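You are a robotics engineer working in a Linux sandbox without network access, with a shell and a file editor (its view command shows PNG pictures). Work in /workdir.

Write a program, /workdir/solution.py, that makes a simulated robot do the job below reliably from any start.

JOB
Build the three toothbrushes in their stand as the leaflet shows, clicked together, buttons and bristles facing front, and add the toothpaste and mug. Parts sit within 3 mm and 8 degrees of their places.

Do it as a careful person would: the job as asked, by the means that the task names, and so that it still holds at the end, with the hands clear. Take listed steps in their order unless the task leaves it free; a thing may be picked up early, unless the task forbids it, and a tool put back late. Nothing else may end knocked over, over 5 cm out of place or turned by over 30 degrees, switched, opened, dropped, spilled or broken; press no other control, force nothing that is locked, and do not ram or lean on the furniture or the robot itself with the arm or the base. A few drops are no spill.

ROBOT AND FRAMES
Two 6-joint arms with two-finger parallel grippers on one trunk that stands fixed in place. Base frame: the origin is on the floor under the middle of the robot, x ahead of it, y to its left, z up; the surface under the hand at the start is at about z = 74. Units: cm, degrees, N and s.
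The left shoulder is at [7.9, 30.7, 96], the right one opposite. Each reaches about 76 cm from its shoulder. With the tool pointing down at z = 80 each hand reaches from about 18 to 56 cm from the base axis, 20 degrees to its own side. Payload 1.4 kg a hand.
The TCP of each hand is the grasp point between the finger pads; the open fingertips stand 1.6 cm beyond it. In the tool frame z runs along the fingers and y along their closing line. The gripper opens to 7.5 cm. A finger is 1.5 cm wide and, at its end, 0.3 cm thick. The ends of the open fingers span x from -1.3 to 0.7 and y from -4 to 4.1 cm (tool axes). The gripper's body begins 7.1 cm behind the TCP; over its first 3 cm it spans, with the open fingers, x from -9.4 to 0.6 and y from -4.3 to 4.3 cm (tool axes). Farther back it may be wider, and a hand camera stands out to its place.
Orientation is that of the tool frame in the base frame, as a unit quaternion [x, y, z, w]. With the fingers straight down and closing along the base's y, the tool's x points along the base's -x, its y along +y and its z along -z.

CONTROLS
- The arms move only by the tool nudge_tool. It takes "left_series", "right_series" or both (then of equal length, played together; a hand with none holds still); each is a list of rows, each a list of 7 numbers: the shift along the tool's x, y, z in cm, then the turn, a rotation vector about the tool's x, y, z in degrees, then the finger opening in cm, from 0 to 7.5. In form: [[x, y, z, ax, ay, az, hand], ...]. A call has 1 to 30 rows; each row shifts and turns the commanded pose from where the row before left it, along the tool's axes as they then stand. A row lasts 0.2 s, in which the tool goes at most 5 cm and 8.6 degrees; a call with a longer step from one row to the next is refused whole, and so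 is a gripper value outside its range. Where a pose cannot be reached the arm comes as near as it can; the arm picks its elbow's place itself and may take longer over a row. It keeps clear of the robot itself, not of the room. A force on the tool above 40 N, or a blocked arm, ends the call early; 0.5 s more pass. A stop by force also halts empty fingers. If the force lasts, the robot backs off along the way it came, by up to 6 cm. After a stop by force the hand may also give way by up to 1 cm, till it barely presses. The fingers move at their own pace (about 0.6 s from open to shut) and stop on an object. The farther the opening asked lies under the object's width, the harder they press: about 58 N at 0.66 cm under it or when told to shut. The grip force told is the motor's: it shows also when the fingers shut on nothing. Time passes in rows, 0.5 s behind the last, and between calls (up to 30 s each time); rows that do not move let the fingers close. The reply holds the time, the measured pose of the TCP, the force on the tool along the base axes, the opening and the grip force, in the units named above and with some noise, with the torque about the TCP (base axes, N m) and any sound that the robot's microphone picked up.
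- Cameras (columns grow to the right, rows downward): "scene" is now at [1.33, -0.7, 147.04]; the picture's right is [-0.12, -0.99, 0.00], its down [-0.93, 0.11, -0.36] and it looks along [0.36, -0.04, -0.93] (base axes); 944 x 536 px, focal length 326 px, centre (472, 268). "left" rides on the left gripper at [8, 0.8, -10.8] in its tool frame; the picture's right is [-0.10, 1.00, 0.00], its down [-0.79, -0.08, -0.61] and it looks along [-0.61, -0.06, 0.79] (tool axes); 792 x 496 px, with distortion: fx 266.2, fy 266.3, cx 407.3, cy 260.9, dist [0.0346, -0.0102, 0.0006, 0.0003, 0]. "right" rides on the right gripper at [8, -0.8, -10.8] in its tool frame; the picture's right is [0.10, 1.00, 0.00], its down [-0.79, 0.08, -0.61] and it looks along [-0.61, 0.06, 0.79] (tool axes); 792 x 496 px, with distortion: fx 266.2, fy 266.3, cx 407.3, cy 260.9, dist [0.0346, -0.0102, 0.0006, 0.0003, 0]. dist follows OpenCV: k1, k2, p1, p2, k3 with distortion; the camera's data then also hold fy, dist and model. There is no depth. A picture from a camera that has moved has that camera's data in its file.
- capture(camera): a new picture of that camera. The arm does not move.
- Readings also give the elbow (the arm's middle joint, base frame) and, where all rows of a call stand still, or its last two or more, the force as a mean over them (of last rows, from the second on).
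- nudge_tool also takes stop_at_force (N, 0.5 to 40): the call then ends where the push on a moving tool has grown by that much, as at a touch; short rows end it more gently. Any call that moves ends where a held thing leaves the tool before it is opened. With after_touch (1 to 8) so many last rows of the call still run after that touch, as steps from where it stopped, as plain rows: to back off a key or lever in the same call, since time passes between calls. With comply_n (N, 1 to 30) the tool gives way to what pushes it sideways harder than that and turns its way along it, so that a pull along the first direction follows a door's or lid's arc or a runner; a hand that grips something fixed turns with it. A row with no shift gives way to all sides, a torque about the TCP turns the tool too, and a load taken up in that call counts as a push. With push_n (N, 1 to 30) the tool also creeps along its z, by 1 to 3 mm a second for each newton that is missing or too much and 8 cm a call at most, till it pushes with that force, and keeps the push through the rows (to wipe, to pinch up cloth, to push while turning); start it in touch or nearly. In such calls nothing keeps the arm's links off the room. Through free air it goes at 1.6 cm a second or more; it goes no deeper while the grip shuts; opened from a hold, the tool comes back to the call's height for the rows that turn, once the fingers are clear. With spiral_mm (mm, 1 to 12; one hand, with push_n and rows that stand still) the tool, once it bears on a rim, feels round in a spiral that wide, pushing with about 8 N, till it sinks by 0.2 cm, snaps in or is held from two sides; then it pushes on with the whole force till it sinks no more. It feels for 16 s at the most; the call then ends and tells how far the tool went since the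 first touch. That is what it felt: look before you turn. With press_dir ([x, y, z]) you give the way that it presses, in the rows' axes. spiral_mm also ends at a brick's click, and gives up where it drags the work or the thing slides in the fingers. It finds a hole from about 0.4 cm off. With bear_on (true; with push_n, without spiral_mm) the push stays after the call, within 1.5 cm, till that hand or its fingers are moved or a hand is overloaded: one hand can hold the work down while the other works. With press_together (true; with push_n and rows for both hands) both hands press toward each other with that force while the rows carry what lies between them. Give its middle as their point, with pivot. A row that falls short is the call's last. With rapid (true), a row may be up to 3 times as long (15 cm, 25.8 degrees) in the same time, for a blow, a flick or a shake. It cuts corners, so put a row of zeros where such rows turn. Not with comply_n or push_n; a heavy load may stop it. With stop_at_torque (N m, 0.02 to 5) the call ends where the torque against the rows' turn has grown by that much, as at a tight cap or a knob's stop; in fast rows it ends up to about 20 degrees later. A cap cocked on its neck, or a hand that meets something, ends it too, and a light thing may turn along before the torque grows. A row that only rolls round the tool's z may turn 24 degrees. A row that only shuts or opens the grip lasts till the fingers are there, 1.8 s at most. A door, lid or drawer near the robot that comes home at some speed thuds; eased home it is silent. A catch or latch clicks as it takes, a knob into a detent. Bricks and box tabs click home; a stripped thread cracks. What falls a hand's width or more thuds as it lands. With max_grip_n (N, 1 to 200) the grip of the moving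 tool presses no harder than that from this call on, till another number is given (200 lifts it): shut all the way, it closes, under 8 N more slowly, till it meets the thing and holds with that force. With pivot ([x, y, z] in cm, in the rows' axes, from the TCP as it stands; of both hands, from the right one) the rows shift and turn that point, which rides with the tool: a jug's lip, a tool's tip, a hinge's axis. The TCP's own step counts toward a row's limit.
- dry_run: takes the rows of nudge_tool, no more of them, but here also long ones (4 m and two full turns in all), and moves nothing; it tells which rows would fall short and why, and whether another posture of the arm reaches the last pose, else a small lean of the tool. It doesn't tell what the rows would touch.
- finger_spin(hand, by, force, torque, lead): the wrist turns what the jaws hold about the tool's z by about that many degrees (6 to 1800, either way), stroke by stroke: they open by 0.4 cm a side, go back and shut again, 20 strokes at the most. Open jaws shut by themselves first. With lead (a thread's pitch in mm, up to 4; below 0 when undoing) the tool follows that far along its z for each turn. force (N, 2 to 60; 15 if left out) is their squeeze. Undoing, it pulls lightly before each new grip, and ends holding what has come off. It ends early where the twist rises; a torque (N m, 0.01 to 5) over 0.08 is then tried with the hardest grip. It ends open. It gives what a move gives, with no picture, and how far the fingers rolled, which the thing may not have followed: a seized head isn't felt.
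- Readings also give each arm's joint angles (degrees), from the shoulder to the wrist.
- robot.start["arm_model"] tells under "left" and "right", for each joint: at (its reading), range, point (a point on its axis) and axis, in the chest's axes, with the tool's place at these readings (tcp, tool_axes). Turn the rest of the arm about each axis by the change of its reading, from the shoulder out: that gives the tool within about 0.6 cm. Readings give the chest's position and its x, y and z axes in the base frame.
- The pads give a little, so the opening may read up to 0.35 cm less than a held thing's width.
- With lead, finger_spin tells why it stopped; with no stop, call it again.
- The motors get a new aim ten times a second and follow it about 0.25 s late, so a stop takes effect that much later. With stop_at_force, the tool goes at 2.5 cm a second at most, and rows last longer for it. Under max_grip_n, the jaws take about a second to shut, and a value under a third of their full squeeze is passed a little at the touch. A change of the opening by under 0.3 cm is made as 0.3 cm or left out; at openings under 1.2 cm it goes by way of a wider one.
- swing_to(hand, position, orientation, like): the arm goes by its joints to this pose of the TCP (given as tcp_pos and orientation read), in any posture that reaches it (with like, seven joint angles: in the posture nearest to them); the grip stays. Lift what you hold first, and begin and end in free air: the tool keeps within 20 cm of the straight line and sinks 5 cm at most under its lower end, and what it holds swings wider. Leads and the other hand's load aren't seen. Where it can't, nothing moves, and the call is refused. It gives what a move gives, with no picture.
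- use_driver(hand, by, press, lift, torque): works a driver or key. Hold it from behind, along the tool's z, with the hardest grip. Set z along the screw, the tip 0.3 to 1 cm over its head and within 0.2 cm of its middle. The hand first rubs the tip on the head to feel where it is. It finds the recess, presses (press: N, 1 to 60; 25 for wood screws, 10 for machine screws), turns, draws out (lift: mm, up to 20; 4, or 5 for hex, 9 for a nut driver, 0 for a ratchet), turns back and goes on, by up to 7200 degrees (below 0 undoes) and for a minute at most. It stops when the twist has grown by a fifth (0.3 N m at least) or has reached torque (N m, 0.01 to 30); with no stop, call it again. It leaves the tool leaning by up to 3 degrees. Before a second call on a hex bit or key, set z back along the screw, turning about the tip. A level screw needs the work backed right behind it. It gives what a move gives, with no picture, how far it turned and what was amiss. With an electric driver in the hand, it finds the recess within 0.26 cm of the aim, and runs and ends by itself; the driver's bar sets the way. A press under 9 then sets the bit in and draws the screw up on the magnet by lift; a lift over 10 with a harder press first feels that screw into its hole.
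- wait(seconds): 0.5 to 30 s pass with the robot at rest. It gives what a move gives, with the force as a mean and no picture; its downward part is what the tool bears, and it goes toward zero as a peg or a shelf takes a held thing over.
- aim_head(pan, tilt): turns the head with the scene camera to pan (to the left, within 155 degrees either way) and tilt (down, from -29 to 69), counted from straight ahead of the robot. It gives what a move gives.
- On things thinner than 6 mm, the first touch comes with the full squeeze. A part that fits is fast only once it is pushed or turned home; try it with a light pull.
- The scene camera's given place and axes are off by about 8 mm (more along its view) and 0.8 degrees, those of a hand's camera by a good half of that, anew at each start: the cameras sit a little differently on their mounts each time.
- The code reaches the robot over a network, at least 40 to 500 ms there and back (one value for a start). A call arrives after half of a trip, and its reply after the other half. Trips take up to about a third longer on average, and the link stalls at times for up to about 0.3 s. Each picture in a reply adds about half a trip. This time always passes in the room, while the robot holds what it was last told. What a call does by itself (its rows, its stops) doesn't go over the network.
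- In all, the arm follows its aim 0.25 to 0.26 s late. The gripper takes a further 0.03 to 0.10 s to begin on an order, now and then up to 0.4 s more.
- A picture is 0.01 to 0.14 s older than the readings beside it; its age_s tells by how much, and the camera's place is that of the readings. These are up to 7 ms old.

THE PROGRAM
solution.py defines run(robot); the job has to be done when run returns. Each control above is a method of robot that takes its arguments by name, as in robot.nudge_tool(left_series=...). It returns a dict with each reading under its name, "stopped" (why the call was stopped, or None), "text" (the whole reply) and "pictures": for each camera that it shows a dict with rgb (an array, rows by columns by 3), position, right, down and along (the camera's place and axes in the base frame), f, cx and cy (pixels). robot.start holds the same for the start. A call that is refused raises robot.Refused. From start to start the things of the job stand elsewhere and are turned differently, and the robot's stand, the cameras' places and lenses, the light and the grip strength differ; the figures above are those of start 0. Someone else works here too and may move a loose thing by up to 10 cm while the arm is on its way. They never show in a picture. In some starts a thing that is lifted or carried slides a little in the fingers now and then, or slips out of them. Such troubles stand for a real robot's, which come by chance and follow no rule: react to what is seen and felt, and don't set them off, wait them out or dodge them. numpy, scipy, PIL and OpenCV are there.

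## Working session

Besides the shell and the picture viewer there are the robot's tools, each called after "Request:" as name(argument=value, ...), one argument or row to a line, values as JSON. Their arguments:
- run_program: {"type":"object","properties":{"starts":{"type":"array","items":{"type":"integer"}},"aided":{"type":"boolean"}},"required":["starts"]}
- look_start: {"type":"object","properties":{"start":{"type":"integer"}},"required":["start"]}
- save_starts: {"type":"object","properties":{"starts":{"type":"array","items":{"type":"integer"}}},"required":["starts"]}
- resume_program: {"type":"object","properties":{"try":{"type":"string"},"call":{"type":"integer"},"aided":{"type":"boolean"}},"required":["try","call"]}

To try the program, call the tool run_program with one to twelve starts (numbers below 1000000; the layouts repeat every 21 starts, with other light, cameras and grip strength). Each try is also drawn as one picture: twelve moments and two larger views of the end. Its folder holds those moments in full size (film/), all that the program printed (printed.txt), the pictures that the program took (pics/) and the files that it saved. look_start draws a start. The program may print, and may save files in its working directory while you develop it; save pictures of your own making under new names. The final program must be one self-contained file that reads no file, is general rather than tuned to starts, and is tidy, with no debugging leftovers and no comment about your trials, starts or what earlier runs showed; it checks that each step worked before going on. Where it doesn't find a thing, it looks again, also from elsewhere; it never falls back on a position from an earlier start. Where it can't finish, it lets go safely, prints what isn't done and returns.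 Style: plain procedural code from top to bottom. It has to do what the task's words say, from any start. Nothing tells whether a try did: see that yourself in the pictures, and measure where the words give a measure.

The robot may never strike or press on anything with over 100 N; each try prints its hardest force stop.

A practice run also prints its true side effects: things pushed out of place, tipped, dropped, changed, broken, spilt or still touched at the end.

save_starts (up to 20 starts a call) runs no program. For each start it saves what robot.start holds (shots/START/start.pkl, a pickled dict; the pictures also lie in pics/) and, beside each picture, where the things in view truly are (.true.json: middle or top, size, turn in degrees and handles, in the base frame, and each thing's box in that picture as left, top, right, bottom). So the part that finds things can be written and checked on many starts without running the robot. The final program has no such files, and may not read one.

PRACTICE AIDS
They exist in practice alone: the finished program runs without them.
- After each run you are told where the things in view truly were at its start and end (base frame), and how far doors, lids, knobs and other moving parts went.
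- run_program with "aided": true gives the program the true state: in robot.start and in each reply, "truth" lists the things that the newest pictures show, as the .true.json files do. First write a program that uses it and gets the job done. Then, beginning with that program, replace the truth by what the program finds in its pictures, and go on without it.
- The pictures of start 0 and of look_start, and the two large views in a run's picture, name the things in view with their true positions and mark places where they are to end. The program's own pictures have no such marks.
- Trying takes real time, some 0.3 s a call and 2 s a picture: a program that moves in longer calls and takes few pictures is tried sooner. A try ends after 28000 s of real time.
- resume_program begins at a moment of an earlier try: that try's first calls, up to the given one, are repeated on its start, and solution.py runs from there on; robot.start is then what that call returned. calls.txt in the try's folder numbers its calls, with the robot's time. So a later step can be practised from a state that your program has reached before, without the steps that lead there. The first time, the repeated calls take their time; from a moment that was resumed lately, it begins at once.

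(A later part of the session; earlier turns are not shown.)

```bash
cd /workdir/dev; cat src/3*.py src/4*.py
```

```text
# ---------------------------------------------------------------- pictures

def camera_pose(picture):
    pose = shift(picture["position"])
    left, _, right = np.linalg.svd(np.array([picture["right"], picture["down"], picture["along"]]).T)
    pose[:3, :3] = left @ right
    return pose


def make_view(picture, pose):
    return dict(rgb=picture["rgb"].astype(np.float32), pose=pose,
                focal=np.array([picture["f"], picture.get("fy", picture["f"])]),
                centre=np.array([picture["cx"], picture["cy"]]) - 0.5, lens=picture.get("dist", np.zeros(5)))


def project(view, points):
    local = (points - view["pose"][:3, 3]) @ view["pose"][:3, :3]
    flat = local[..., :2] / np.maximum(local[..., 2:], 1e-3)
    square = np.minimum((flat ** 2).sum(-1, keepdims=True), 3.6)
    k1, k2, p1, p2, _ = view["lens"]
    skew = 2 * flat[..., :1] * flat[..., 1:] * [p1, p2] + (square + 2 * flat ** 2) * [p2, p1]
    return view["centre"] + view["focal"] * (flat * (1 + k1 * square + k2 * square ** 2) + skew)


def point_at(view, pixel, height):
    """Where the ray through a pixel meets a level plane."""
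    flat = np.zeros(2)
    for _ in range(8):
        flat += (pixel - project(view, carry(view["pose"], [[*flat, 1]]))[0]) / view["focal"]
    ray = view["pose"][:3, :3] @ [*flat, 1]
    return view["pose"][:3, 3] + ray * (height - view["pose"][2, 3]) / min(ray[2], -1e-6)


def in_picture(view, pixels, border=5):
    return ((pixels > border) & (pixels < np.array(view["rgb"].shape[1::-1]) - border)).all(-1)


def sample(image, pixels):
    return cv2.remap(image, pixels.astype(np.float32), None, cv2.INTER_LINEAR, borderMode=cv2.BORDER_REPLICATE)


def table_grid(xs, ys, pitch, height=TABLE):
    x, y = np.meshgrid(np.arange(*xs, pitch), np.arange(*ys, pitch))
    return np.stack([x, y, np.full(x.shape, height)], -1)


def wood_colour(view):
    """The colour of the table, which tells how this camera and this light tint things."""
    pixels = project(view, table_grid((26, 86), (-55, 55), 1.0))
    colours = sample(view["rgb"], pixels)[in_picture(view, pixels)] + 4
    red, blue = np.log(colours[:, [0, 2]] / colours[:, [1]]).T
    return np.median(colours[(red > 0.2) & (red < 0.55) & (blue < -0.2) & (blue > -0.7)], axis=0)


def ramp(value, low, high):
    return np.clip((value - low) / (high - low), 0, 1)


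def likeness(rgb, colour, wood):
    """From 0 to 1, how well picture values fit a named colour."""
    level = np.log((rgb + 4) / wood)
    red = level[..., 0] - level[..., 1] + WOOD_TINT[0]
    blue = level[..., 2] - level[..., 1] + WOOD_TINT[1]
    strength, light = np.hypot(red, blue), level[..., 1]
    if colour in HUES:
        hue, stray, least = HUES[colour]
        off = abs(wrap(np.degrees(np.arctan2(blue, red)) - hue))
        least = least * (1 - 0.55 * ramp(rgb.max(-1), 215, 255))
        return ramp(off, stray * 1.3, stray * 0.7) * ramp(strength, least * 0.8, least * 1.25) * ramp(light, -1.6, -1.1)
    plain = ramp(strength, 0.36, 0.2)
    if colour == "white":
        return plain * ramp(light, -0.3, 0.7)
    if colour == "grey":
        return ramp(np.hypot(red + 0.06, blue - 0.06), 0.22, 0.1) * ramp(light, -0.8, -0.4) * ramp(light, 0.9, 0.6)
    if colour == "steel":
        return plain * ramp(light, 0.8, 0.3)
    if colour == "black":
        return ramp(strength, 0.4, 0.22) * ramp(light, 0.5, -0.1)
    if colour == "wood":
        return ramp(np.hypot(red - WOOD_TINT[0], (blue - WOOD_TINT[1]) / 2), 0.17, 0.11)
    return ramp(light, 1.15, -0.35) * 1.5


# ---------------------------------------------------------------- fitting shapes to pictures

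def hidden(eye, points, blockers):
    """Which points lie behind or in one of the blockers, a list of (pose, shape)."""
    covered = np.zeros(len(points), bool)
    for pose, shape in blockers:
        start = carry(inv(pose), [eye])[0]
        rays = carry(inv(pose), points) - start
        lengths = norm(rays, axis=1)
        rays = rays / lengths[:, None]
        for piece in shape:
            near = np.flatnonzero(~covered & (norm(np.cross(rays, piece["middle"] - start), axis=1) < piece["size"]))
            if len(near):
                rate = rays[near] @ piece["planes"][:, :3].T + 1e-12
                depth = -(piece["planes"] @ [*start, 1]) / rate
                enter, leave = np.where(rate < 0, depth, 0).max(1), np.where(rate > 0, depth, np.inf).min(1)
                covered[near] = (enter < leave - 1e-4) & (enter < lengths[near] - 0.06)
    return covered


def outline(view, shape, pose, blockers=(), spacing=2.5):
    """Points on the visible outlines of a shape, in its own frame, with their outward directions.

    Their weights let the short ends of a part count beside its long sides.
    """
    eye = carry(inv(pose), [view["pose"][:3, 3]])[0]
    points, outward, colours = [], [], []
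    for piece in shape:
        facing = piece["sides"] @ [*eye, 1] > 0
        edges = piece["edges"][facing[:, 0] != facing[:, 1]]
        if not piece["traced"] or not len(edges):
            continue
        ends = unit(edges - eye)
        marks = np.r_[0, np.cumsum(norm(ends[:, 1] - ends[:, 0], axis=1))]
        count = int(np.clip(marks[-1] * view["focal"][0] / spacing, 8, 140))
        number_of, share = np.divmod(np.interp((np.arange(count) + 0.5) * marks[-1] / count, marks,
                                               np.arange(len(marks))), 1)
        start, end = edges[number_of.astype(int)].transpose(1, 0, 2)
        across = unit(np.cross(start - eye, end - eye))
        points.append(start + share[:, None] * (end - start))
        outward.append(across * np.sign(across @ (eye - piece["middle"]))[:, None])
        colours += [piece["colour"]] * count
    points, outward = np.concatenate(points), np.concatenate(outward)
    placed = carry(pose, points)
    pixels = project(view, placed)
    normals = unit(project(view, carry(pose, points + 0.01 * outward)) - pixels)
    seen = in_picture(view, pixels) & ~hidden(view["pose"][:3, 3], placed, [(pose, shape)])
    margin = 2 * outward * norm(points - eye, axis=1, keepdims=True) / view["focal"][0]
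    for side in (1, -1):
        seen[seen] = ~hidden(view["pose"][:3, 3], carry(pose, (points + side * margin)[seen]), blockers)
    colours, beyond = np.array(colours), eye + 3 * (points + margin - eye)
    for colour in set(colours):
        chosen = seen & (colours == colour)
        alike = [piece for piece in shape if piece["colour"] == colour]
        seen[chosen] = ~hidden(eye, beyond[chosen], [(np.eye(4), alike)])
    weights = (np.maximum(normals[seen] @ normals[seen].T, 0) ** 6).sum(1) ** -0.6
    return dict(points=points[seen], pixels=pixels[seen], normals=normals[seen], colours=colours[seen],
                weights=weights / weights.sum())


def sweep(view, line, reach, stride=1, gap=1.5):
    """The shift in pixels that best lays an outline on the picture, and how well it then fits."""
    steps = np.arange(-reach, reach + 1, stride)
    corner = np.floor(line["pixels"].min(0) - reach - gap - 2).astype(int)
    width, height = np.ceil(line["pixels"].max(0) + reach + gap + 3).astype(int) - corner
    patch = sample(view["rgb"], np.stack(np.meshgrid(np.arange(width), np.arange(height)), -1) + corner)
    charts = {colour: likeness(patch, colour, view["wood"]) for colour in set(line["colours"])}
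    total = np.zeros((len(steps), len(steps)))
    for pixel, normal, colour, weight in zip(line["pixels"] - corner, line["normals"], line["colours"], line["weights"]):
        inner, outer = (charts[colour][y - reach:y + reach + 1:stride, x - reach:x + reach + 1:stride]
                        for x, y in np.round([pixel - gap * normal, pixel + gap * normal]).astype(int))
        total += weight * np.maximum(inner - outer, -0.15)
    row, column = np.unravel_index(total.argmax(), total.shape)
    return steps[[column, row]], total.max()


def find_edges(view, line, reach):
    """For each outline point, how far out along its normal its colour ends, and how clearly."""
    steps = np.arange(-reach - 3, reach + 3.01, 0.5)
    grid = line["pixels"][:, None] + steps[:, None] * line["normals"][:, None]
    along = line["normals"][:, None, ::-1] * [0.7, -0.7]
    rgb = sum(sample(view["rgb"], grid + k * along) for k in (-1, 0, 1)) / 3
    member = np.zeros(rgb.shape[:2])
    for colour in set(line["colours"]):
        chosen = line["colours"] == colour
        member[chosen] = likeness(rgb[chosen], colour, view["wood"])
    level = np.log(rgb + 12)
    sharp = ramp(norm(level[:, 4:-8] - level[:, 8:-4], axis=-1), 0.05, 0.3)
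    fall = sharp * (0.3 + 0.7 * np.maximum(member[:, 3:-9] - member[:, 9:-3], -0.1))
    best = (fall * np.exp(-0.5 * (steps[6:-6] / (reach + 1)) ** 2)).argmax(1)
    rows = np.arange(len(best))[:, None]
    window = ((rgb[rows, best[:, None] + np.arange(13)] + 4) / 255) ** 2.2
    contrast = window[:, :3].mean(1) - window[:, -3:].mean(1)
    slope = np.einsum("nsc,nc->ns", window[:, :-2] - window[:, 2:], contrast)
    slope = np.maximum(slope - 0.25 * slope.max(1, keepdims=True), 0) + 1e-12
    offsets = steps[6 + best] + slope @ np.arange(-2.5, 2.6, 0.5) / slope.sum(1)
    return offsets, fall[rows[:, 0], best]


def fit(view, shape, pose, spread, search=0.0, blockers=(), frame=None):
    """Moves a shape until its outline lies on the picture's edges.

    spread gives how far it may shift and turn along the axes of frame (its own, if None);
    search is how far off (cm) it may be at first. Returns the pose, the share of the outline
    that was found, the number of points found and how firmly they fix the pose.
    """
    frame = pose if frame is None else frame
    rider, step, prior = inv(frame) @ pose, np.zeros(7), np.r_[spread, EDGE_BLUR] ** -2
    scale = view["focal"][0] / norm(carry(pose, [shape[0]["middle"]])[0] - view["pose"][:3, 3])
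    wide = int(np.clip(search * scale, 0, 70))
    reaches = [reach for reach in (14, 9, 6) if reach < 0.2 * wide * shape[0]["size"] ** 0.4] + [4, 3, 2, 1.5]
    for reach in ([0] if wide > 2 else []) + reaches:
        line = outline(view, shape, frame @ motion(step[:6]) @ rider, blockers)
        if len(line["points"]) < 8:
            return dict(pose=pose, share=0.0, count=0)
        if reach:
            offsets, clear = find_edges(view, line, reach)
        else:
            offsets = line["normals"] @ sweep(view, line, wide, 1 + wide // 25, 1.5 + wide / 25)[0]
            clear = np.ones(len(offsets))
        edges = line["pixels"] + offsets[:, None] * line["normals"]
        trust = ramp(clear, 0.1, 0.35) * line["weights"] * min(len(offsets), 25) / 0.3 ** 2
        for _ in range(4):
            misses, rows = slopes(lambda s: s[6] + ((project(view, carry(frame @ motion(s[:6]) @ rider, line["points"]))
                                                     - edges) * line["normals"]).sum(1), step)
            weights = trust / (1 + (misses / (reach / 3 if reach else 99)) ** 2)
            firm = rows.T @ (rows * weights[:, None])
            step = step - np.linalg.solve(firm + np.diag(prior), rows.T @ (weights * misses) + prior * step)
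    found = (abs(misses) < 0.9) & (clear > 0.15)
    firm = firm[:6, :6] - np.outer(firm[6, :6], firm[6, :6]) / (firm[6, 6] + prior[6])
    return dict(pose=frame @ motion(step[:6]) @ rider, share=line["weights"] @ found, count=found.sum(), firm=firm,
                line=line, found=found, blur=step[6])


def narrowed(spread, seen):
    """What is left of a spread after a fit."""
    return np.sqrt(np.diag(inv(seen["firm"] + np.diag(spread ** -2))))
# ---------------------------------------------------------------- driving an arm

def new_arm(robot, hand):
    """An arm's state. Its model holds the errors of its six joints, its base and its tool."""
    joints = read_joints(hand, robot.start)
    mount = inv(links(hand, joints)[3]) @ camera_pose(robot.start["pictures"][hand])
    return dict(robot=robot, hand=hand, joints=joints, aim=joints, lag=np.zeros(6), opening=7.5, width=7.5,
                adrift=False, ready=False, load=None, told_mount=mount, mount=mount, wood=None, sights=[], model=np.zeros(18),
                doubt=np.diag(MODEL_SPREAD ** 2))


def base_error(arm, model):
    return shift(ARM_BASE[arm["hand"]]) @ motion(model[6:12]) @ shift(-ARM_BASE[arm["hand"]])


def tool_at(arm, joints=None, model=None):
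    """Where the tool truly is at these joint readings."""
    joints, model = arm["joints"] if joints is None else joints, arm["model"] if model is None else model
    return base_error(arm, model) @ links(arm["hand"], joints + model[:6])[3] @ motion(model[12:])


def joints_for(arm, tool):
    """The joint readings at which the tool truly has this pose."""
    model = arm["model"]
    return solve_joints(arm["hand"], inv(base_error(arm, model)) @ tool @ inv(motion(model[12:]))) - model[:6]


def play(arm, aims, opening=None, **options):
    """Commands a row for each set of joint angles and takes in the readings that follow."""
    hand = arm["hand"]
    arm["opening"] = arm["opening"] if opening is None else float(opening)
    poses = links(hand, [arm["aim"], *aims])[3]
    rows = [[*step_between(start, end).tolist(), arm["opening"]] for start, end in zip(poses, poses[1:])]
    text = ""
    for first in range(0, len(rows), 30):
        reply = arm["robot"].nudge_tool(**{hand + "_series": rows[first:first + 30]}, **options)
        text += reply["text"]
        if reply["stopped"]:
            break
    joints = read_joints(hand, reply)
    arm.update(joints=joints, aim=joints if reply["stopped"] else aims[-1], width=reply[hand + "_grip_width"])
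    arm["adrift"] |= bool(reply["stopped"]) or "out of reach" in text
    return dict(reply, text=text)


def anchor(arm):
    """Commands the pose that the arm has: after a stop or a pose out of reach, the command is no longer known."""
    hand, side, q = arm["hand"], SIDE[arm["hand"]], arm["joints"]
    tool = links(hand, q)[3]
    try:
        reply = arm["robot"].swing_to(hand=hand, position=tool[:3, 3].tolist(),
                                      orientation=Rotation.from_matrix(tool[:3, :3]).as_quat().tolist(),
                                      like=np.r_[-side * q[0], q[1], 0, q[2:4], 90 + side * q[4], side * q[5]].tolist())
    except arm["robot"].Refused:
        return
    arm.update(aim=q, joints=read_joints(hand, reply), lag=np.zeros(6), adrift=bool(reply["stopped"]))


def fill_in(hand, corners, stride):
    """Joint angles along straight lines through the corners, starting and stopping gently."""
    fine = np.concatenate([np.linspace(start, end, 20, endpoint=False) for start, end in zip(corners, corners[1:])]
                          + [[corners[-1]]])
    poses = links(hand, fine)[3]
    turns = Rotation.from_matrix(np.swapaxes(poses[:-1, :3, :3], 1, 2) @ poses[1:, :3, :3]).magnitude()
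    lengths = np.maximum(norm(np.diff(poses[:, :3, 3], axis=0), axis=1), np.degrees(turns) / 1.7)
    marks = np.r_[0, np.cumsum(lengths + 1e-9)]
    count = int(marks[-1] / stride) + 4
    paces = np.minimum(np.minimum(np.arange(count) + 0.7, np.arange(count)[::-1] + 0.5), 2.5)
    stops = marks[-1] * np.cumsum(paces) / paces.sum()
    return np.stack([np.interp(stops, marks, column) for column in fine.T], -1)


def glide(arm, corners, stride=4.0, opening=None, settle=False):
    """Moves through joint readings.

    Settling shakes the joints' friction out at the end, and so shows how far they lag behind the command.
    """
    aims = fill_in(arm["hand"], np.array([arm["aim"], *(np.array(corners) + arm["lag"])]), stride)
    far = abs(corners[-1] - arm["joints"]).max() > 12
    if settle:
        aims = np.r_[aims, aims[-1] + tremor(np.linspace(3, 0, 9))]
    reply = play(arm, aims, opening)
    if settle and not reply["stopped"]:
        arm["lag"] = arm["lag"] + (1 if far else 0.5) * (arm["aim"] - arm["joints"] - arm["lag"])
    return reply


def tremor(sizes):
    """Joint steps to and fro, in multiples of the joints' friction."""
    return np.outer(sizes * (-1) ** np.arange(len(sizes)), FRICTION)


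def set_fingers(arm, opening, force=200):
    return play(arm, [arm["aim"]] * 3, opening, max_grip_n=force)


def slide(arm, tools, stride=2.0, settle=True):
    """Moves the tool along straight lines through some poses."""
    poses = [start @ motion(share * step_between(start, end))
             for start, end in zip([tool_at(arm), *tools], tools) for share in (0, 0.25, 0.5, 0.75, 1)]
    return glide(arm, joints_for(arm, np.array(poses)), stride, None, settle)


def give(arm, force):
    """The joint angles by which the command has to lead for the tool to press down with a force."""
    return -force * jacobian(arm["hand"], arm["joints"] + arm["model"][:6])[2] * np.degrees(0.01) / STIFFNESS


def sink(arm, tool, force=0.0):
    """Lowers the tool to a pose near by and then presses down lightly, trembling so that nothing sticks."""
    drop = tool_at(arm)[2, 3] - tool[2, 3]
    heights = np.r_[np.linspace(drop, 0, 4 + int(abs(drop) / 0.3)), np.zeros(9)]
    forces = force * ramp(np.arange(len(heights))[::-1], 9, 6)
    aims = joints_for(arm, shift(np.outer(heights, [0, 0, 1])) @ tool) + arm["lag"] + np.outer(forces, give(arm, 1))
    sizes = np.r_[np.full(len(heights) - 9, 1.5), 2, 3, 3.5, 3.5, 3.5, 3.5, 2.5, 1.3, 0]
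    return play(arm, aims + tremor(sizes))
```

```bash
cd /workdir/dev; cat src/5*.py src/6*.py
```

```text
# ---------------------------------------------------------------- finding things

def new_thing(kind, colour):
    """A thing's state. A rough pose is good enough to keep clear of the part, but not to grip it."""
    shape = stand_shape() if kind == "stand" else part_shape(kind, colour)
    return dict(zip(HANDLING, PARTS.get(kind, ())), kind=kind, colour=colour, shape=shape, pose=None, rough=False,
                yaw_doubt=0.7 if kind in PEG_ROWS else 180, pegged=kind in PEG_ROWS, placed=False,
                last_seen=np.array([45, 0, TABLE]), tries=0, stalls=0, misses=[])


def others(world, *left_out):
    """The things whose place is known, but for some."""
    return [thing for thing in world["things"]
            if thing["pose"] is not None and not any(thing is other for other in left_out)]


def in_the_way(world, view, *left_out):
    """What may hide a thing in a picture, as a list of (pose, shape)."""
    return view["robot"] + [(thing["pose"], thing["shape"]) for thing in others(world, world["board"], *left_out)]


def box_gap(local, x, y, height, radius):
    beside = np.hypot(np.maximum(abs(local[..., 0]) - x, 0), np.maximum(abs(local[..., 1]) - y, 0)) - radius
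    beyond = abs(local[..., 2] - height / 2) - height / 2
    return np.hypot(np.maximum(beside, 0), np.maximum(beyond, 0)) + np.minimum(np.maximum(beside, beyond), 0)


def gap_to(thing, points):
    """How far points are from a thing; below 0 inside it."""
    local = (points - thing["pose"][:3, 3]) @ thing["pose"][:3, :3]
    gaps = box_gap(local, *SIZES[thing["kind"]])
    if thing["kind"] == "board":
        local[..., 0] = abs(abs(local[..., 0]) - PEG_PITCH / 2) - PEG_PITCH / 2
        for kind, row in PEG_ROWS.items():
            gaps = np.minimum(gaps, box_gap(local - [0, row, 0], *PEG_SIZES[kind]))
    return gaps


def middle_of(thing, pose=None):
    return carry(thing["pose"] if pose is None else pose, [[0, 0, SIZES[thing["kind"]][2] / 2]])[0]


def fallen(thing):
    return tilt_of(thing["pose"]) > 12


def base_of(world, thing):
    """The part that a part goes into or onto, or None."""
    return next((other for other in world["parts"]
                 if other["kind"] == GOES_ON.get(thing["kind"]) and other["hole"] == thing["hole"]), None)


def seat_of(world, thing):
    """The pose in which a part is to end."""
    hole = {"mug": MUG_HOLE, "tube": TUBE_HOLE}.get(thing["kind"]) or BRUSH_HOLES[thing["hole"]]
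    return world["stand"]["pose"] @ shift([*hole, thing["home"]])


def at_seat(world, thing):
    """Whether a part stands in or on its seat, whichever way it is turned."""
    offset = (thing["pose"] - seat_of(world, thing))[:3, 3]
    return not fallen(thing) and norm(offset[:2]) < 0.9 and abs(offset[2]) < 1


def floors_at(world, thing, place):
    """The heights over the table on which a part may rest at a place."""
    floors = [0] + [SIZES[kind][2] for kind in SLABS
                    if world[kind]["pose"] is not None and gap_to(world[kind], [*place[:2], TABLE + 0.4]) < 1]
    return floors + [thing["home"]] * int(norm(place[:2] - seat_of(world, thing)[:2, 3]) < 2)


def match_patches(view, patches, height, yaws, known):
    """The pose on the table at which a pattern of (colour, x range, y range, weight) fits best."""
    grid = table_grid((10, 105), (-80, 80), 0.5, height)
    rgb = sample(view["rgb"], project(view, grid))
    for thing in known:
        rgb[gap_to(thing, grid) < 1.5] = view["wood"]
    charts = {colour: likeness(rgb, colour, view["wood"]).astype(np.float32) for colour, *_ in patches}
    best = (-1, None)
    for yaw in yaws:
        x, y, _ = np.moveaxis(carry(spin(2, -yaw), table_grid((-28, 28.1), (-28, 28.1), 0.5)), -1, 0)
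        kernels = dict.fromkeys(charts, 0)
        for colour, xs, ys, weight in patches:
            inside = (x > xs[0]) & (x < xs[1]) & (y > ys[0]) & (y < ys[1])
            kernels[colour] = kernels[colour] + weight * inside / inside.sum()
        score = sum(cv2.filter2D(charts[colour], -1, kernels[colour], borderType=cv2.BORDER_CONSTANT)
                    for colour in charts)
        if score.max() > best[0]:
            best = (score.max(), upright([*grid.reshape(-1, 3)[score.argmax(), :2], TABLE], yaw))
    return best


def find_slab(view, thing, known=()):
    """Finds the stand, the peg board or the cell block by its colour and the wood around it."""
    x, y, height, _ = SIZES[thing["kind"]]
    patches = [(thing["colour"], (-x, x), (-y, y), 0.6), ("wood", (-x, x), (y + 1, y + 3), 0.1),
               ("wood", (-x, x), (-y - 3, -y - 1), 0.1), ("wood", (x + 1, x + 3), (-y, y), 0.1),
               ("wood", (-x - 3, -x - 1), (-y, y), 0.1)]
    score, pose = match_patches(view, patches, TABLE + height, range(0, 180, 4), known)
    fits = [fit(view, thing["shape"], pose @ spin(2, turn), [1.5, 1.5, 0.02, 0.02, 0.02, 3], 1.5) for turn in (0, 180)]
    best = max(fits, key=lambda result: result["share"])
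    return best["pose"] if score > 0.55 else None


def find_leaflet(view, known):
    patches = [("white", (-20, 20), (0, 9), 0.5), ("wood", (-20, 20), (-2.5, 0), 0.3),
               ("wood", (-25, -22), (-1, 3), 0.1), ("wood", (22, 25), (-1, 3), 0.1)]
    score, pose = match_patches(view, patches, TABLE, range(-130, -49, 2), known)
    return pose @ spin(0, -LEAFLET_LEAN) if score > 0.6 else None


def find_table(view):
    """The corners (x, y) of the table's top."""
    grid = table_grid((10, 115), (-100, 100), 0.5)
    pixels = project(view, grid)
    wood = (likeness(sample(view["rgb"], pixels), "wood", view["wood"]) > 0.5) & in_picture(view, pixels)
    wood = cv2.morphologyEx(wood.astype(np.uint8), cv2.MORPH_OPEN, np.ones((7, 7)))
    labels = cv2.connectedComponents(wood)[1]
    middle = labels[(abs(grid[..., 1]) < 45) & (labels > 0)]
    return np.percentile(grid[labels == np.bincount(middle).argmax()][:, :2], [0.5, 99.5], axis=0)


def on_table(world, places, margin):
    """Whether places lie that far inside the table's edge and not behind the leaflet."""
    places = np.asarray(places)
    inside = ((places[..., :2] > world["table"][0] + margin) & (places[..., :2] < world["table"][1] - margin)).all(-1)
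    if world["leaflet"]["pose"] is not None:
        foot = world["leaflet"]["pose"] @ spin(0, LEAFLET_LEAN)
        local = (places - foot[:3, 3]) @ foot[:3, :3]
        inside &= (abs(local[..., 0]) > 21 + margin + 0.25 * local[..., 1]) | (local[..., 1] < -margin)
    return inside


def colour_along(view, pose, heights, colour):
    """How well a colour is seen along a pose's axis."""
    pixels = project(view, carry(pose, np.outer(np.linspace(*heights, 8), [0, 0, 1])))
    return likeness(sample(view["rgb"], pixels[None]), colour, view["wood"]).mean()


def pegs_of(board, kind):
    return board @ shift([[x, PEG_ROWS[kind], BOARD_TOP] for x in (-PEG_PITCH, 0, PEG_PITCH)])


def find_pegged(world, view):
    """Finds which way round the board lies, and which motor unit and which brush head stands on which peg."""
    parts = [thing for thing in world["parts"] if thing["pegged"]]
    options = []
    for board in world["board"]["pose"] @ spin(2, [0, 180]):
        poses, total = [], 0
        for thing in parts:
            pegs, heights = pegs_of(board, thing["kind"]), (5, 8) if thing["kind"] == "motor" else (0.5, 3)
            scores = [colour_along(view, peg, heights, thing["colour"]) for peg in pegs]
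            poses.append(pegs[np.argmax(scores)] if max(scores) > 0.15 else None)
            total += max(scores)
        options.append((total, board, poses))
    _, world["board"]["pose"], poses = max(options, key=lambda option: option[0])
    for thing, pose in zip(parts, poses):
        thing["pose"] = pose


def lying(thing, place, heading):
    """The pose of a thing that lies on its front, its middle over a place and its top toward heading."""
    _, _, length, radius = SIZES[thing["kind"]]
    return upright(place + np.array([0, 0, radius]), heading) @ spin(1, 90) @ spin(2, 90) @ shift([0, 0, -length / 2])


def patches_of(world, view, thing):
    """The middles of the patches of a thing's colour that no known thing accounts for."""
    mask = (likeness(view["rgb"], thing["colour"], view["wood"]) > 0.4).astype(np.uint8)
    for other in others(world, thing):
        for piece in other["shape"]:
            corners = carry(other["pose"], piece["points"])
            if piece["colour"] == thing["colour"] and (carry(inv(view["pose"]), corners)[:, 2] > 1).all():
                hull = cv2.convexHull(project(view, corners).round().astype(np.int32))
                cv2.fillConvexPoly(mask, hull, 0)
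                cv2.polylines(mask, [hull], True, 0, 5)
    _, _, stats, middles = cv2.connectedComponentsWithStats(mask)
    order = [number for number in np.argsort(-stats[:, 4]) if number and stats[number, 4] >= 8]
    return [middles[number] for number in order if on_table(world, point_at(view, middles[number], TABLE + 5), -2)][:6]


def guess_poses(world, view, thing):
    """The poses, upright or on its side, that a part may have where a picture shows its colour; the best first."""
    blockers, guesses = in_the_way(world, view, thing), []
    _, _, length, radius = SIZES[thing["kind"]]
    middle = np.mean([piece["middle"][2] for piece in thing["shape"] if piece["colour"] == thing["colour"]])
    yaws = np.arange(0, TURN_PERIOD.get(thing["kind"], 1), 30)
    for pixel in patches_of(world, view, thing):
        for floor in {0, thing["home"], *(SIZES[kind][2] for kind in SLABS)}:
            foot, side = (point_at(view, pixel, TABLE + floor + height) - [0, 0, height] for height in (middle, radius))
            poses = list(upright(foot, yaws)) * (floor in floors_at(world, thing, foot))
            if floor in floors_at(world, thing, side):
                poses += list(lying(thing, side, np.arange(0, 360, 20)) @ shift([0, 0, length / 2 - middle]))
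            reach = int(1.5 * view["focal"][0] / norm(side - view["pose"][:3, 3])) + 1
            for pose in poses:
                line = outline(view, thing["shape"], pose, blockers, 1.5)
                if len(line["points"]) >= 8 and on_table(world, middle_of(thing, pose), -1.5):
                    score = sweep(view, line, reach, 1 + reach // 8, 1 + reach / 12)[1]
                    guesses.append((score * min(1, len(line["points"]) / 25) ** 0.5 + 0.08 * (tilt_of(pose) < 1), pose))
    return [pose for score, pose in sorted(guesses, key=lambda guess: -guess[0]) if score > 0.3]


def find_loose(world, view, thing):
    """Looks for a part all over a picture. Returns its pose or None."""
    for pose in guess_poses(world, view, thing)[:1]:
        return fit(view, thing["shape"], pose, [1.5, 1.5, 0.02, 0.02, 0.02, 10], 1.5, in_the_way(world, view, thing),
                   shift(middle_of(thing, pose)))["pose"]
    return None


def arm_shape(arm):
    """A generous hull of an arm, as a blocker of the head's view."""
    elbow, knuckle, wrist, _ = base_error(arm, arm["model"]) @ links(arm["hand"], arm["joints"] + arm["model"][:6])
    cube, tool = box(*[(-5, 5)] * 3), tool_at(arm)
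    spots = [ARM_BASE[arm["hand"]], elbow[:3, 3], knuckle[:3, 3], wrist[:3, 3], carry(tool, [[-4.4, 0, -10]])[0]]
    hulls = [np.r_[start + cube, end + cube] for start, end in zip(spots, spots[1:])]
    hulls.append(carry(tool, np.r_[box((-2, 2), (-5, 5), (2.5,)), box((-10, 12), (-6, 6), (-14, -7))]))
    return np.eye(4), [solid(points, None, False) for points in hulls]


def scene_view(world):
    picture = world["robot"].capture(camera="scene")["pictures"]["scene"]
    view = make_view(picture, world["scene_error"] @ camera_pose(picture))
    return dict(view, wood=wood_colour(view), robot=[arm_shape(arm) for arm in world["arms"]])


def first_survey(world, view):
    """Finds the table and everything on it. Returns whether the stand is there."""
    stand = world["stand"]
    stand["pose"] = find_slab(view, stand)
    if stand["pose"] is None:
        return False
    seen = fit(view, stand["shape"], stand["pose"], [1, 1, 1, 0.5, 0.5, 1], 0.5)["pose"]
    stand["pose"] = upright([*seen[:2, 3], TABLE], yaw_of(seen))
    world["scene_error"] = stand["pose"] @ inv(seen)
    view["pose"] = world["scene_error"] @ view["pose"]
    world["table"] = find_table(view)
    world["leaflet"]["pose"] = find_leaflet(view, [stand])
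    for name in ("board", "block"):
        world[name]["pose"] = find_slab(view, world[name], [stand])
    if world["board"]["pose"] is not None:
        find_pegged(world, view)
    for thing in world["parts"][::-1]:
        if thing["pose"] is None:
            thing.update(pose=find_loose(world, view, thing), pegged=False, yaw_doubt=180)
            thing["rough"] = thing["pose"] is None or fallen(thing) or thing["pose"][2, 3] > TABLE + 0.4
    return True


def new_world(robot):
    parts = [new_thing(kind, "green" if kind == "battery" else colour) | dict(hole=colour)
             for kind in ("sleeve", "battery", "motor", "head") for colour in BRUSH_HOLES]
    parts += [new_thing("mug", "yellow"), new_thing("tube", "blue")]
    fixed = dict(stand=new_thing("stand", "white"), board=new_thing("board", "grey"),
                 block=new_thing("block", "grey"), leaflet=new_thing("leaflet", "white"))
    return dict(fixed, robot=robot, arms=[new_arm(robot, hand) for hand in SIDE], parts=parts,
                things=[*fixed.values(), *parts], scene_error=np.eye(4))
# ---------------------------------------------------------------- planning

def hand_balls(opening):
    """Balls (x, y, z, radius) that fill the hand and its camera, in the tool frame."""
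    balls = []
    for z, back, thickness, count in ((1.3, -1.0, 0.6, 2), (0.4, -1.7, 0.6, 3), (-0.6, -2.5, 0.7, 3),
                                      (-1.8, -3.8, 1.2, 4), (-3.2, -5.2, 2.0, 4), (-4.7, -6.8, 2.5, 4),
                                      (-6.3, -8.5, 2.7, 5)):
        for share in np.linspace(0, 1, count):
            radius = max(thickness * (1 - 0.45 * share) / 2, 0.3)
            x = (0.55 - radius) * (1 - share) + (back + radius) * share
            balls += [(x, side * (opening / 2 + radius), z, radius) for side in (1, -1)]
    balls += [(x, y, -8.8, 1.9) for x in (-7.8, -5.5, -3.3, -1.0) for y in (-3.1, -1, 1, 3.1)]
    balls += [(-4.4, 0, z, 3.4) for z in (-12.5, -16, -19.5)]
    return np.array(balls + [(8, 0, -10.9, 2.3), (5.5, 0, -12, 1.6), (3, 0, -12.8, 1.5), (0.5, 0, -13, 1.5)])


def load_balls(arm):
    thing, held = arm["load"]
    x, y, length, radius = SIZES[thing["kind"]]
    radius += max(x, y)
    heights = np.linspace(radius * 0.6, length - radius * 0.6, 7)
    return np.c_[carry(held, np.outer(heights, [0, 0, 1])), np.full(7, radius)]


def clearance(arm, joints, balls, things):
    """For each set of joint readings, how far each ball and the arm stay from the table, the robot and the things."""
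    elbow, knuckle, wrist, tool = base_error(arm, arm["model"]) @ links(arm["hand"], joints + arm["model"][:6])
    limbs = [knuckle + share * (elbow - knuckle) for share in (0, 0.2, 0.4)] + [(knuckle + wrist) / 2]
    points = np.concatenate([carry(tool @ motion(arm["model"][12:]), balls[:, :3]),
                             np.stack(limbs, 1)[..., :3, 3]], axis=1)
    gaps = np.minimum(points[..., 2] - TABLE, norm(points[..., :2], axis=-1) - TRUNK_RADIUS)
    for thing in things:
        gaps = np.minimum(gaps, gap_to(thing, points))
    chest = norm(wrist[:, :3, 3] - np.clip(wrist[:, :3, 3], [6, -30, 92], [6, 30, 92]), axis=1) - CHEST_ROOM
    return np.c_[gaps - np.r_[balls[:, 3], [4.5] * 4], chest]


def raised(joints, degrees):
    """The arm swung up from the shoulder, the hand keeping its pitch as far as it can."""
    return np.clip(joints + degrees * np.array([0, -1, 0, 1, 0, 0]), JOINT_RANGE[0] + 2, JOINT_RANGE[1] - 2)


def route(world, arm, goal, opening):
    """The corners of the lowest way to a set of joint readings that keeps clear of everything."""
    balls = hand_balls(max(opening, arm["width"]))
    things = others(world)
    if arm["load"]:
        balls, things = np.r_[balls, load_balls(arm)], others(world, arm["load"][0])
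    lifts = (0, 4, 8, 13, 19, 26, 34, 44)
    best = (-np.inf, None)
    for first, last in sorted(((a, b) for a in lifts for b in lifts), key=sum):
        corners = [raised(arm["joints"], first), raised(goal, last), goal]
        path = np.r_[[arm["joints"]], fill_in(arm["hand"], [arm["joints"], *corners], 1.5)]
        gaps = clearance(arm, path, balls, things).min(1)
        places = links(arm["hand"], path)[3][:, :3, 3]
        wanted = np.minimum(gaps[0] + 0.3 * norm(places[:, :2] - places[0, :2], axis=1),
                            gaps[-1] + 0.3 * norm(places[:, :2] - places[-1, :2], axis=1))
        spare = (gaps - np.minimum(wanted, 3.0)).min()
        if spare > -0.4:
            return corners
        if spare > best[0]:
            best = (spare, corners)
    return best[1]
def standing_grips(thing):
    """The ways to hold a standing part, in its own frame.

    Each has the tool's pose, a pose clear of the part to come from, the part's width between the
    fingers, an opening and a cost. A flat hand holds with its very tips, and a brush head higher
    up, to keep off the table. The tube is better held by its faces than by its edges.
    """
    _, _, height, radius = SIZES[thing["kind"]]
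    turns = {"tube": (0, 180, 90, -90), "head": (-90, 90)}.get(thing["kind"], range(-180, 180, 15))
    turn, pitch = np.reshape(np.meshgrid(turns, PITCHES), (2, -1))
    level = thing["grip"] + (thing["kind"] == "head") * 1.6 * ramp(pitch, 54, 62)
    tool = hand_pose(np.outer(level, [0, 0, 1]), turn, pitch) @ shift(np.outer(ramp(pitch, 44, 54), [0, 0, -0.9]))
    clear = np.where(pitch[:, None, None] < 50, lifted(tool, height - thing["grip"] + 2.8),
                     lifted(tool, 1.5) @ shift([0, 0, -radius - 3.5]))
    by_edges = (thing["kind"] == "tube") & (abs(turn) == 90)
    width = thing["width"] + 3.2 * by_edges
    return dict(tool=tool, clear=clear, width=width, opening=np.minimum(width + 1.8, 7.3), cost=2.0 * by_edges)


def underside(thing):
    """The direction in a fallen part's own frame, as a turn about its axis, that points down."""
    return np.degrees(np.arctan2(-thing["pose"][2, 1], -thing["pose"][2, 0]))


def fallen_grips(thing):
    """The ways to hold a part that lies on its side, with the fingertips just over what it lies on.

    The low pitches are the ones that can stand it up. A short part may also be held by its ends.
    """
    _, _, length, radius = SIZES[thing["kind"]]
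    choices = [(level, pitch, roll, spare) for level in FALLEN_GRIPS[thing["kind"]] for pitch in FALLEN_PITCHES
               for roll in (0, 180) for spare in (1, 2)]
    choices += [(length / 2, 90, roll, 1.6) for roll in (90, -90) if length < 5.5]
    level, pitch, roll, spare = np.transpose(choices)
    tool = hand_pose(np.outer(level, [0, 0, 1]), 0, pitch) @ spin(2, roll)
    tip_depth = 1.6 * tool[:, 0, 2] + np.maximum(0.35 * tool[:, 0, 0], -0.79 * tool[:, 0, 0])
    back = np.clip((tip_depth - radius + 0.25) / tool[:, 0, 2], 0, 1.5)
    tool = spin(2, underside(thing)) @ tool @ shift(np.outer(back, [0, 0, -1]))
    by_ends = abs(roll) == 90
    width = np.where(by_ends, length, 2 * radius - 0.2 * (thing["kind"] == "head"))
    return dict(tool=tool, clear=tool @ shift([0, 0, -radius - 4]), width=width, opening=np.minimum(width + spare, 7.3),
                cost=((level - 0.45 * length) / 3) ** 2 + 0.5 * (2 - spare) + 2.0 * by_ends)


def grip_costs(world, thing, poses, grips, rise, left_out=None):
    """How awkward it is to hold a part at poses and lift it, by (pose, arm, grip); infinite if impossible.

    What counts: nearness to things and to the joints' ends, a view that another part blocks,
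    and likeness to a try that has failed.
    """
    if len(poses) > 100:
        return np.concatenate([grip_costs(world, thing, some, grips, rise) for some in np.array_split(poses, 16)])
    tools, things = poses[:, None] @ grips["tool"], others(world, thing, left_out)
    pitches = np.degrees(np.arcsin(np.clip(-tools[..., 2, 0], -1, 1)))
    targets = (tools + poses[:, None])[..., :3, 3] / 2
    costs = np.full((len(poses), len(world["arms"]), len(grips["tool"])), np.inf)
    for number, arm in enumerate(world["arms"]):
        joints, clear = joints_for(arm, tools), joints_for(arm, poses[:, None] @ grips["clear"])
        room = np.min([joint_room(joints), joint_room(clear), joint_room(joints_for(arm, lifted(tools, rise)))], 0)
        gaps = np.full(room.shape, -1.0)
        for opening in set(grips["opening"]):
            chosen, balls = (room > 3) & (grips["opening"] == opening), hand_balls(opening)
            near = np.minimum(clearance(arm, joints[chosen], balls, things),
                              clearance(arm, clear[chosen], balls, things) - 0.4)
            near[:, np.flatnonzero(balls[:, 2] > 0)] *= 2.5
            gaps[chosen] = near.min(1)
        rays = np.concatenate([np.linspace((poses[:, None] @ grips[name] @ arm["mount"])[..., :3, 3], targets, 8)[:-1]
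                               for name in ("tool", "clear")])
        sight = np.min([gap_to(other, rays).min(0) for other in things if other["kind"] in PARTS], 0, initial=1)
        cost = (3 * np.maximum(1.3 - gaps, 0) ** 2 + 3 * np.maximum(1 - room / 16, 0) ** 2 + 6 * ramp(sight, 1, -1) ** 2
                + ((pitches - 20) / 28) ** 2 + (joints[..., 4] / 70) ** 2 + (joints[..., 5] / 130) ** 2)
        for hand, tool in thing["misses"]:
            unlike = (norm(((tools - tool) * [2, 2, 2, 0.25])[..., :3, :], axis=(-2, -1))) ** 2
            cost += 3 * np.exp(-unlike) * (hand == arm["hand"])
        costs[:, number] = np.where((gaps > 0.1) & arm["ready"], cost, np.inf)
    return costs


def free_spots(world, thing, on_side):
    """Poses in which a part can be set down on the table, well away from everything."""
    _, _, length, radius = SIZES[thing["kind"]]
    places = table_grid((26, 63), (-48, 49), 6.0).reshape(-1, 3)
    gaps = np.min([gap_to(other, places + [0, 0, 0.5]) for other in others(world, thing)], axis=0)
    places = places[on_table(world, places, 6 + 4 * on_side) & (gaps > 3.5 + (length / 2 if on_side else radius))]
    if on_side:
        return (lying(thing, places[:, None], np.arange(0, 360, 15)) @ spin(2, -90 - underside(thing))).reshape(-1, 4, 4)
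    return upright(places[:, None], np.arange(0, 360, 15)).reshape(-1, 4, 4)


def spot_costs(world, thing, spots, grips):
    """The costs of the grips at spots on the table, the nearer spots being better."""
    ways = norm(spots[:, :2, 3] - thing["pose"][:2, 3], axis=1)
    return grip_costs(world, thing, spots, grips, LIFT) + ways[:, None, None] / 60


def take_costs(world, thing, grips):
    base = base_of(world, thing) if at_seat(world, thing) else None
    return grip_costs(world, thing, thing["pose"][None], grips, LIFT, base)[0] + grips["cost"]


def seat_costs(world, thing, grips):
    """The turns that a part may have in its seat, and the costs of the grips there."""
    spins = spin(2, np.arange(0, 360, TURN_PERIOD.get(thing["kind"], 15)))
    goals = lifted(seat_of(world, thing), thing["release"] - thing["home"]) @ spins
    return spins, grip_costs(world, thing, goals, grips, thing["hover"] + 0.8 - thing["release"], base_of(world, thing))


def cheapest(world, total, grips):
    """The leg with the least of costs given by (goal, arm, grip), or None."""
    if not np.isfinite(total).any():
        return None
    goal, arm, grip = np.unravel_index(total.argmin(), total.shape)
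    return dict({name: values[grip] for name, values in grips.items()}, arm=world["arms"][arm], goal=goal, cost=total.min())


def plan_leg(world, thing):
    """The next carry of a part, or None if there is no way.

    A standing part goes to its seat and a fallen one to a spot where it can stand; where no single
    grip does that well, it is first set down somewhere else.
    """
    if fallen(thing):
        grips, goals = fallen_grips(thing), free_spots(world, thing, False)
        put = spot_costs(world, thing, goals, grips)
    else:
        grips = standing_grips(thing)
        goals, put = seat_costs(world, thing, grips)
    take, onward, direct = take_costs(world, thing, grips), put.min(0, initial=np.inf), len(goals)
    if (take + onward).min() > take.min() + onward.min() + RELAY_COST:
        spots = free_spots(world, thing, fallen(thing))
        rest = spot_costs(world, thing, spots, grips)
        for _ in range(2):
            stay = (rest + onward + grips["cost"]).min((1, 2), keepdims=True) + RELAY_COST
            onward = np.minimum(onward, (rest + stay).min(0, initial=np.inf))
        goals, put = np.r_[goals, spots], np.r_[put, rest + stay]
    leg = cheapest(world, take + put, grips)
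    return leg and dict(leg, to_seat=leg["goal"] < direct and not fallen(thing), goal=goals[leg["goal"]])


def best_order(world, parts):
    """The cost and the order in which standing parts are least in each other's way."""
    options = [(np.inf if parts else 0, [])]
    for thing in parts:
        grips = standing_grips(thing)
        take, put = take_costs(world, thing, grips), seat_costs(world, thing, grips)[1]
        cost = min((take + put).min(), take.min() + put.min() + 1.5 * RELAY_COST, 100)
        pose, thing["pose"] = thing["pose"], seat_of(world, thing)
        later, order = best_order(world, [other for other in parts if other is not thing])
        thing["pose"] = pose
        options.append((cost + later, [thing, *order]))
    return min(options, key=lambda option: option[0])
```

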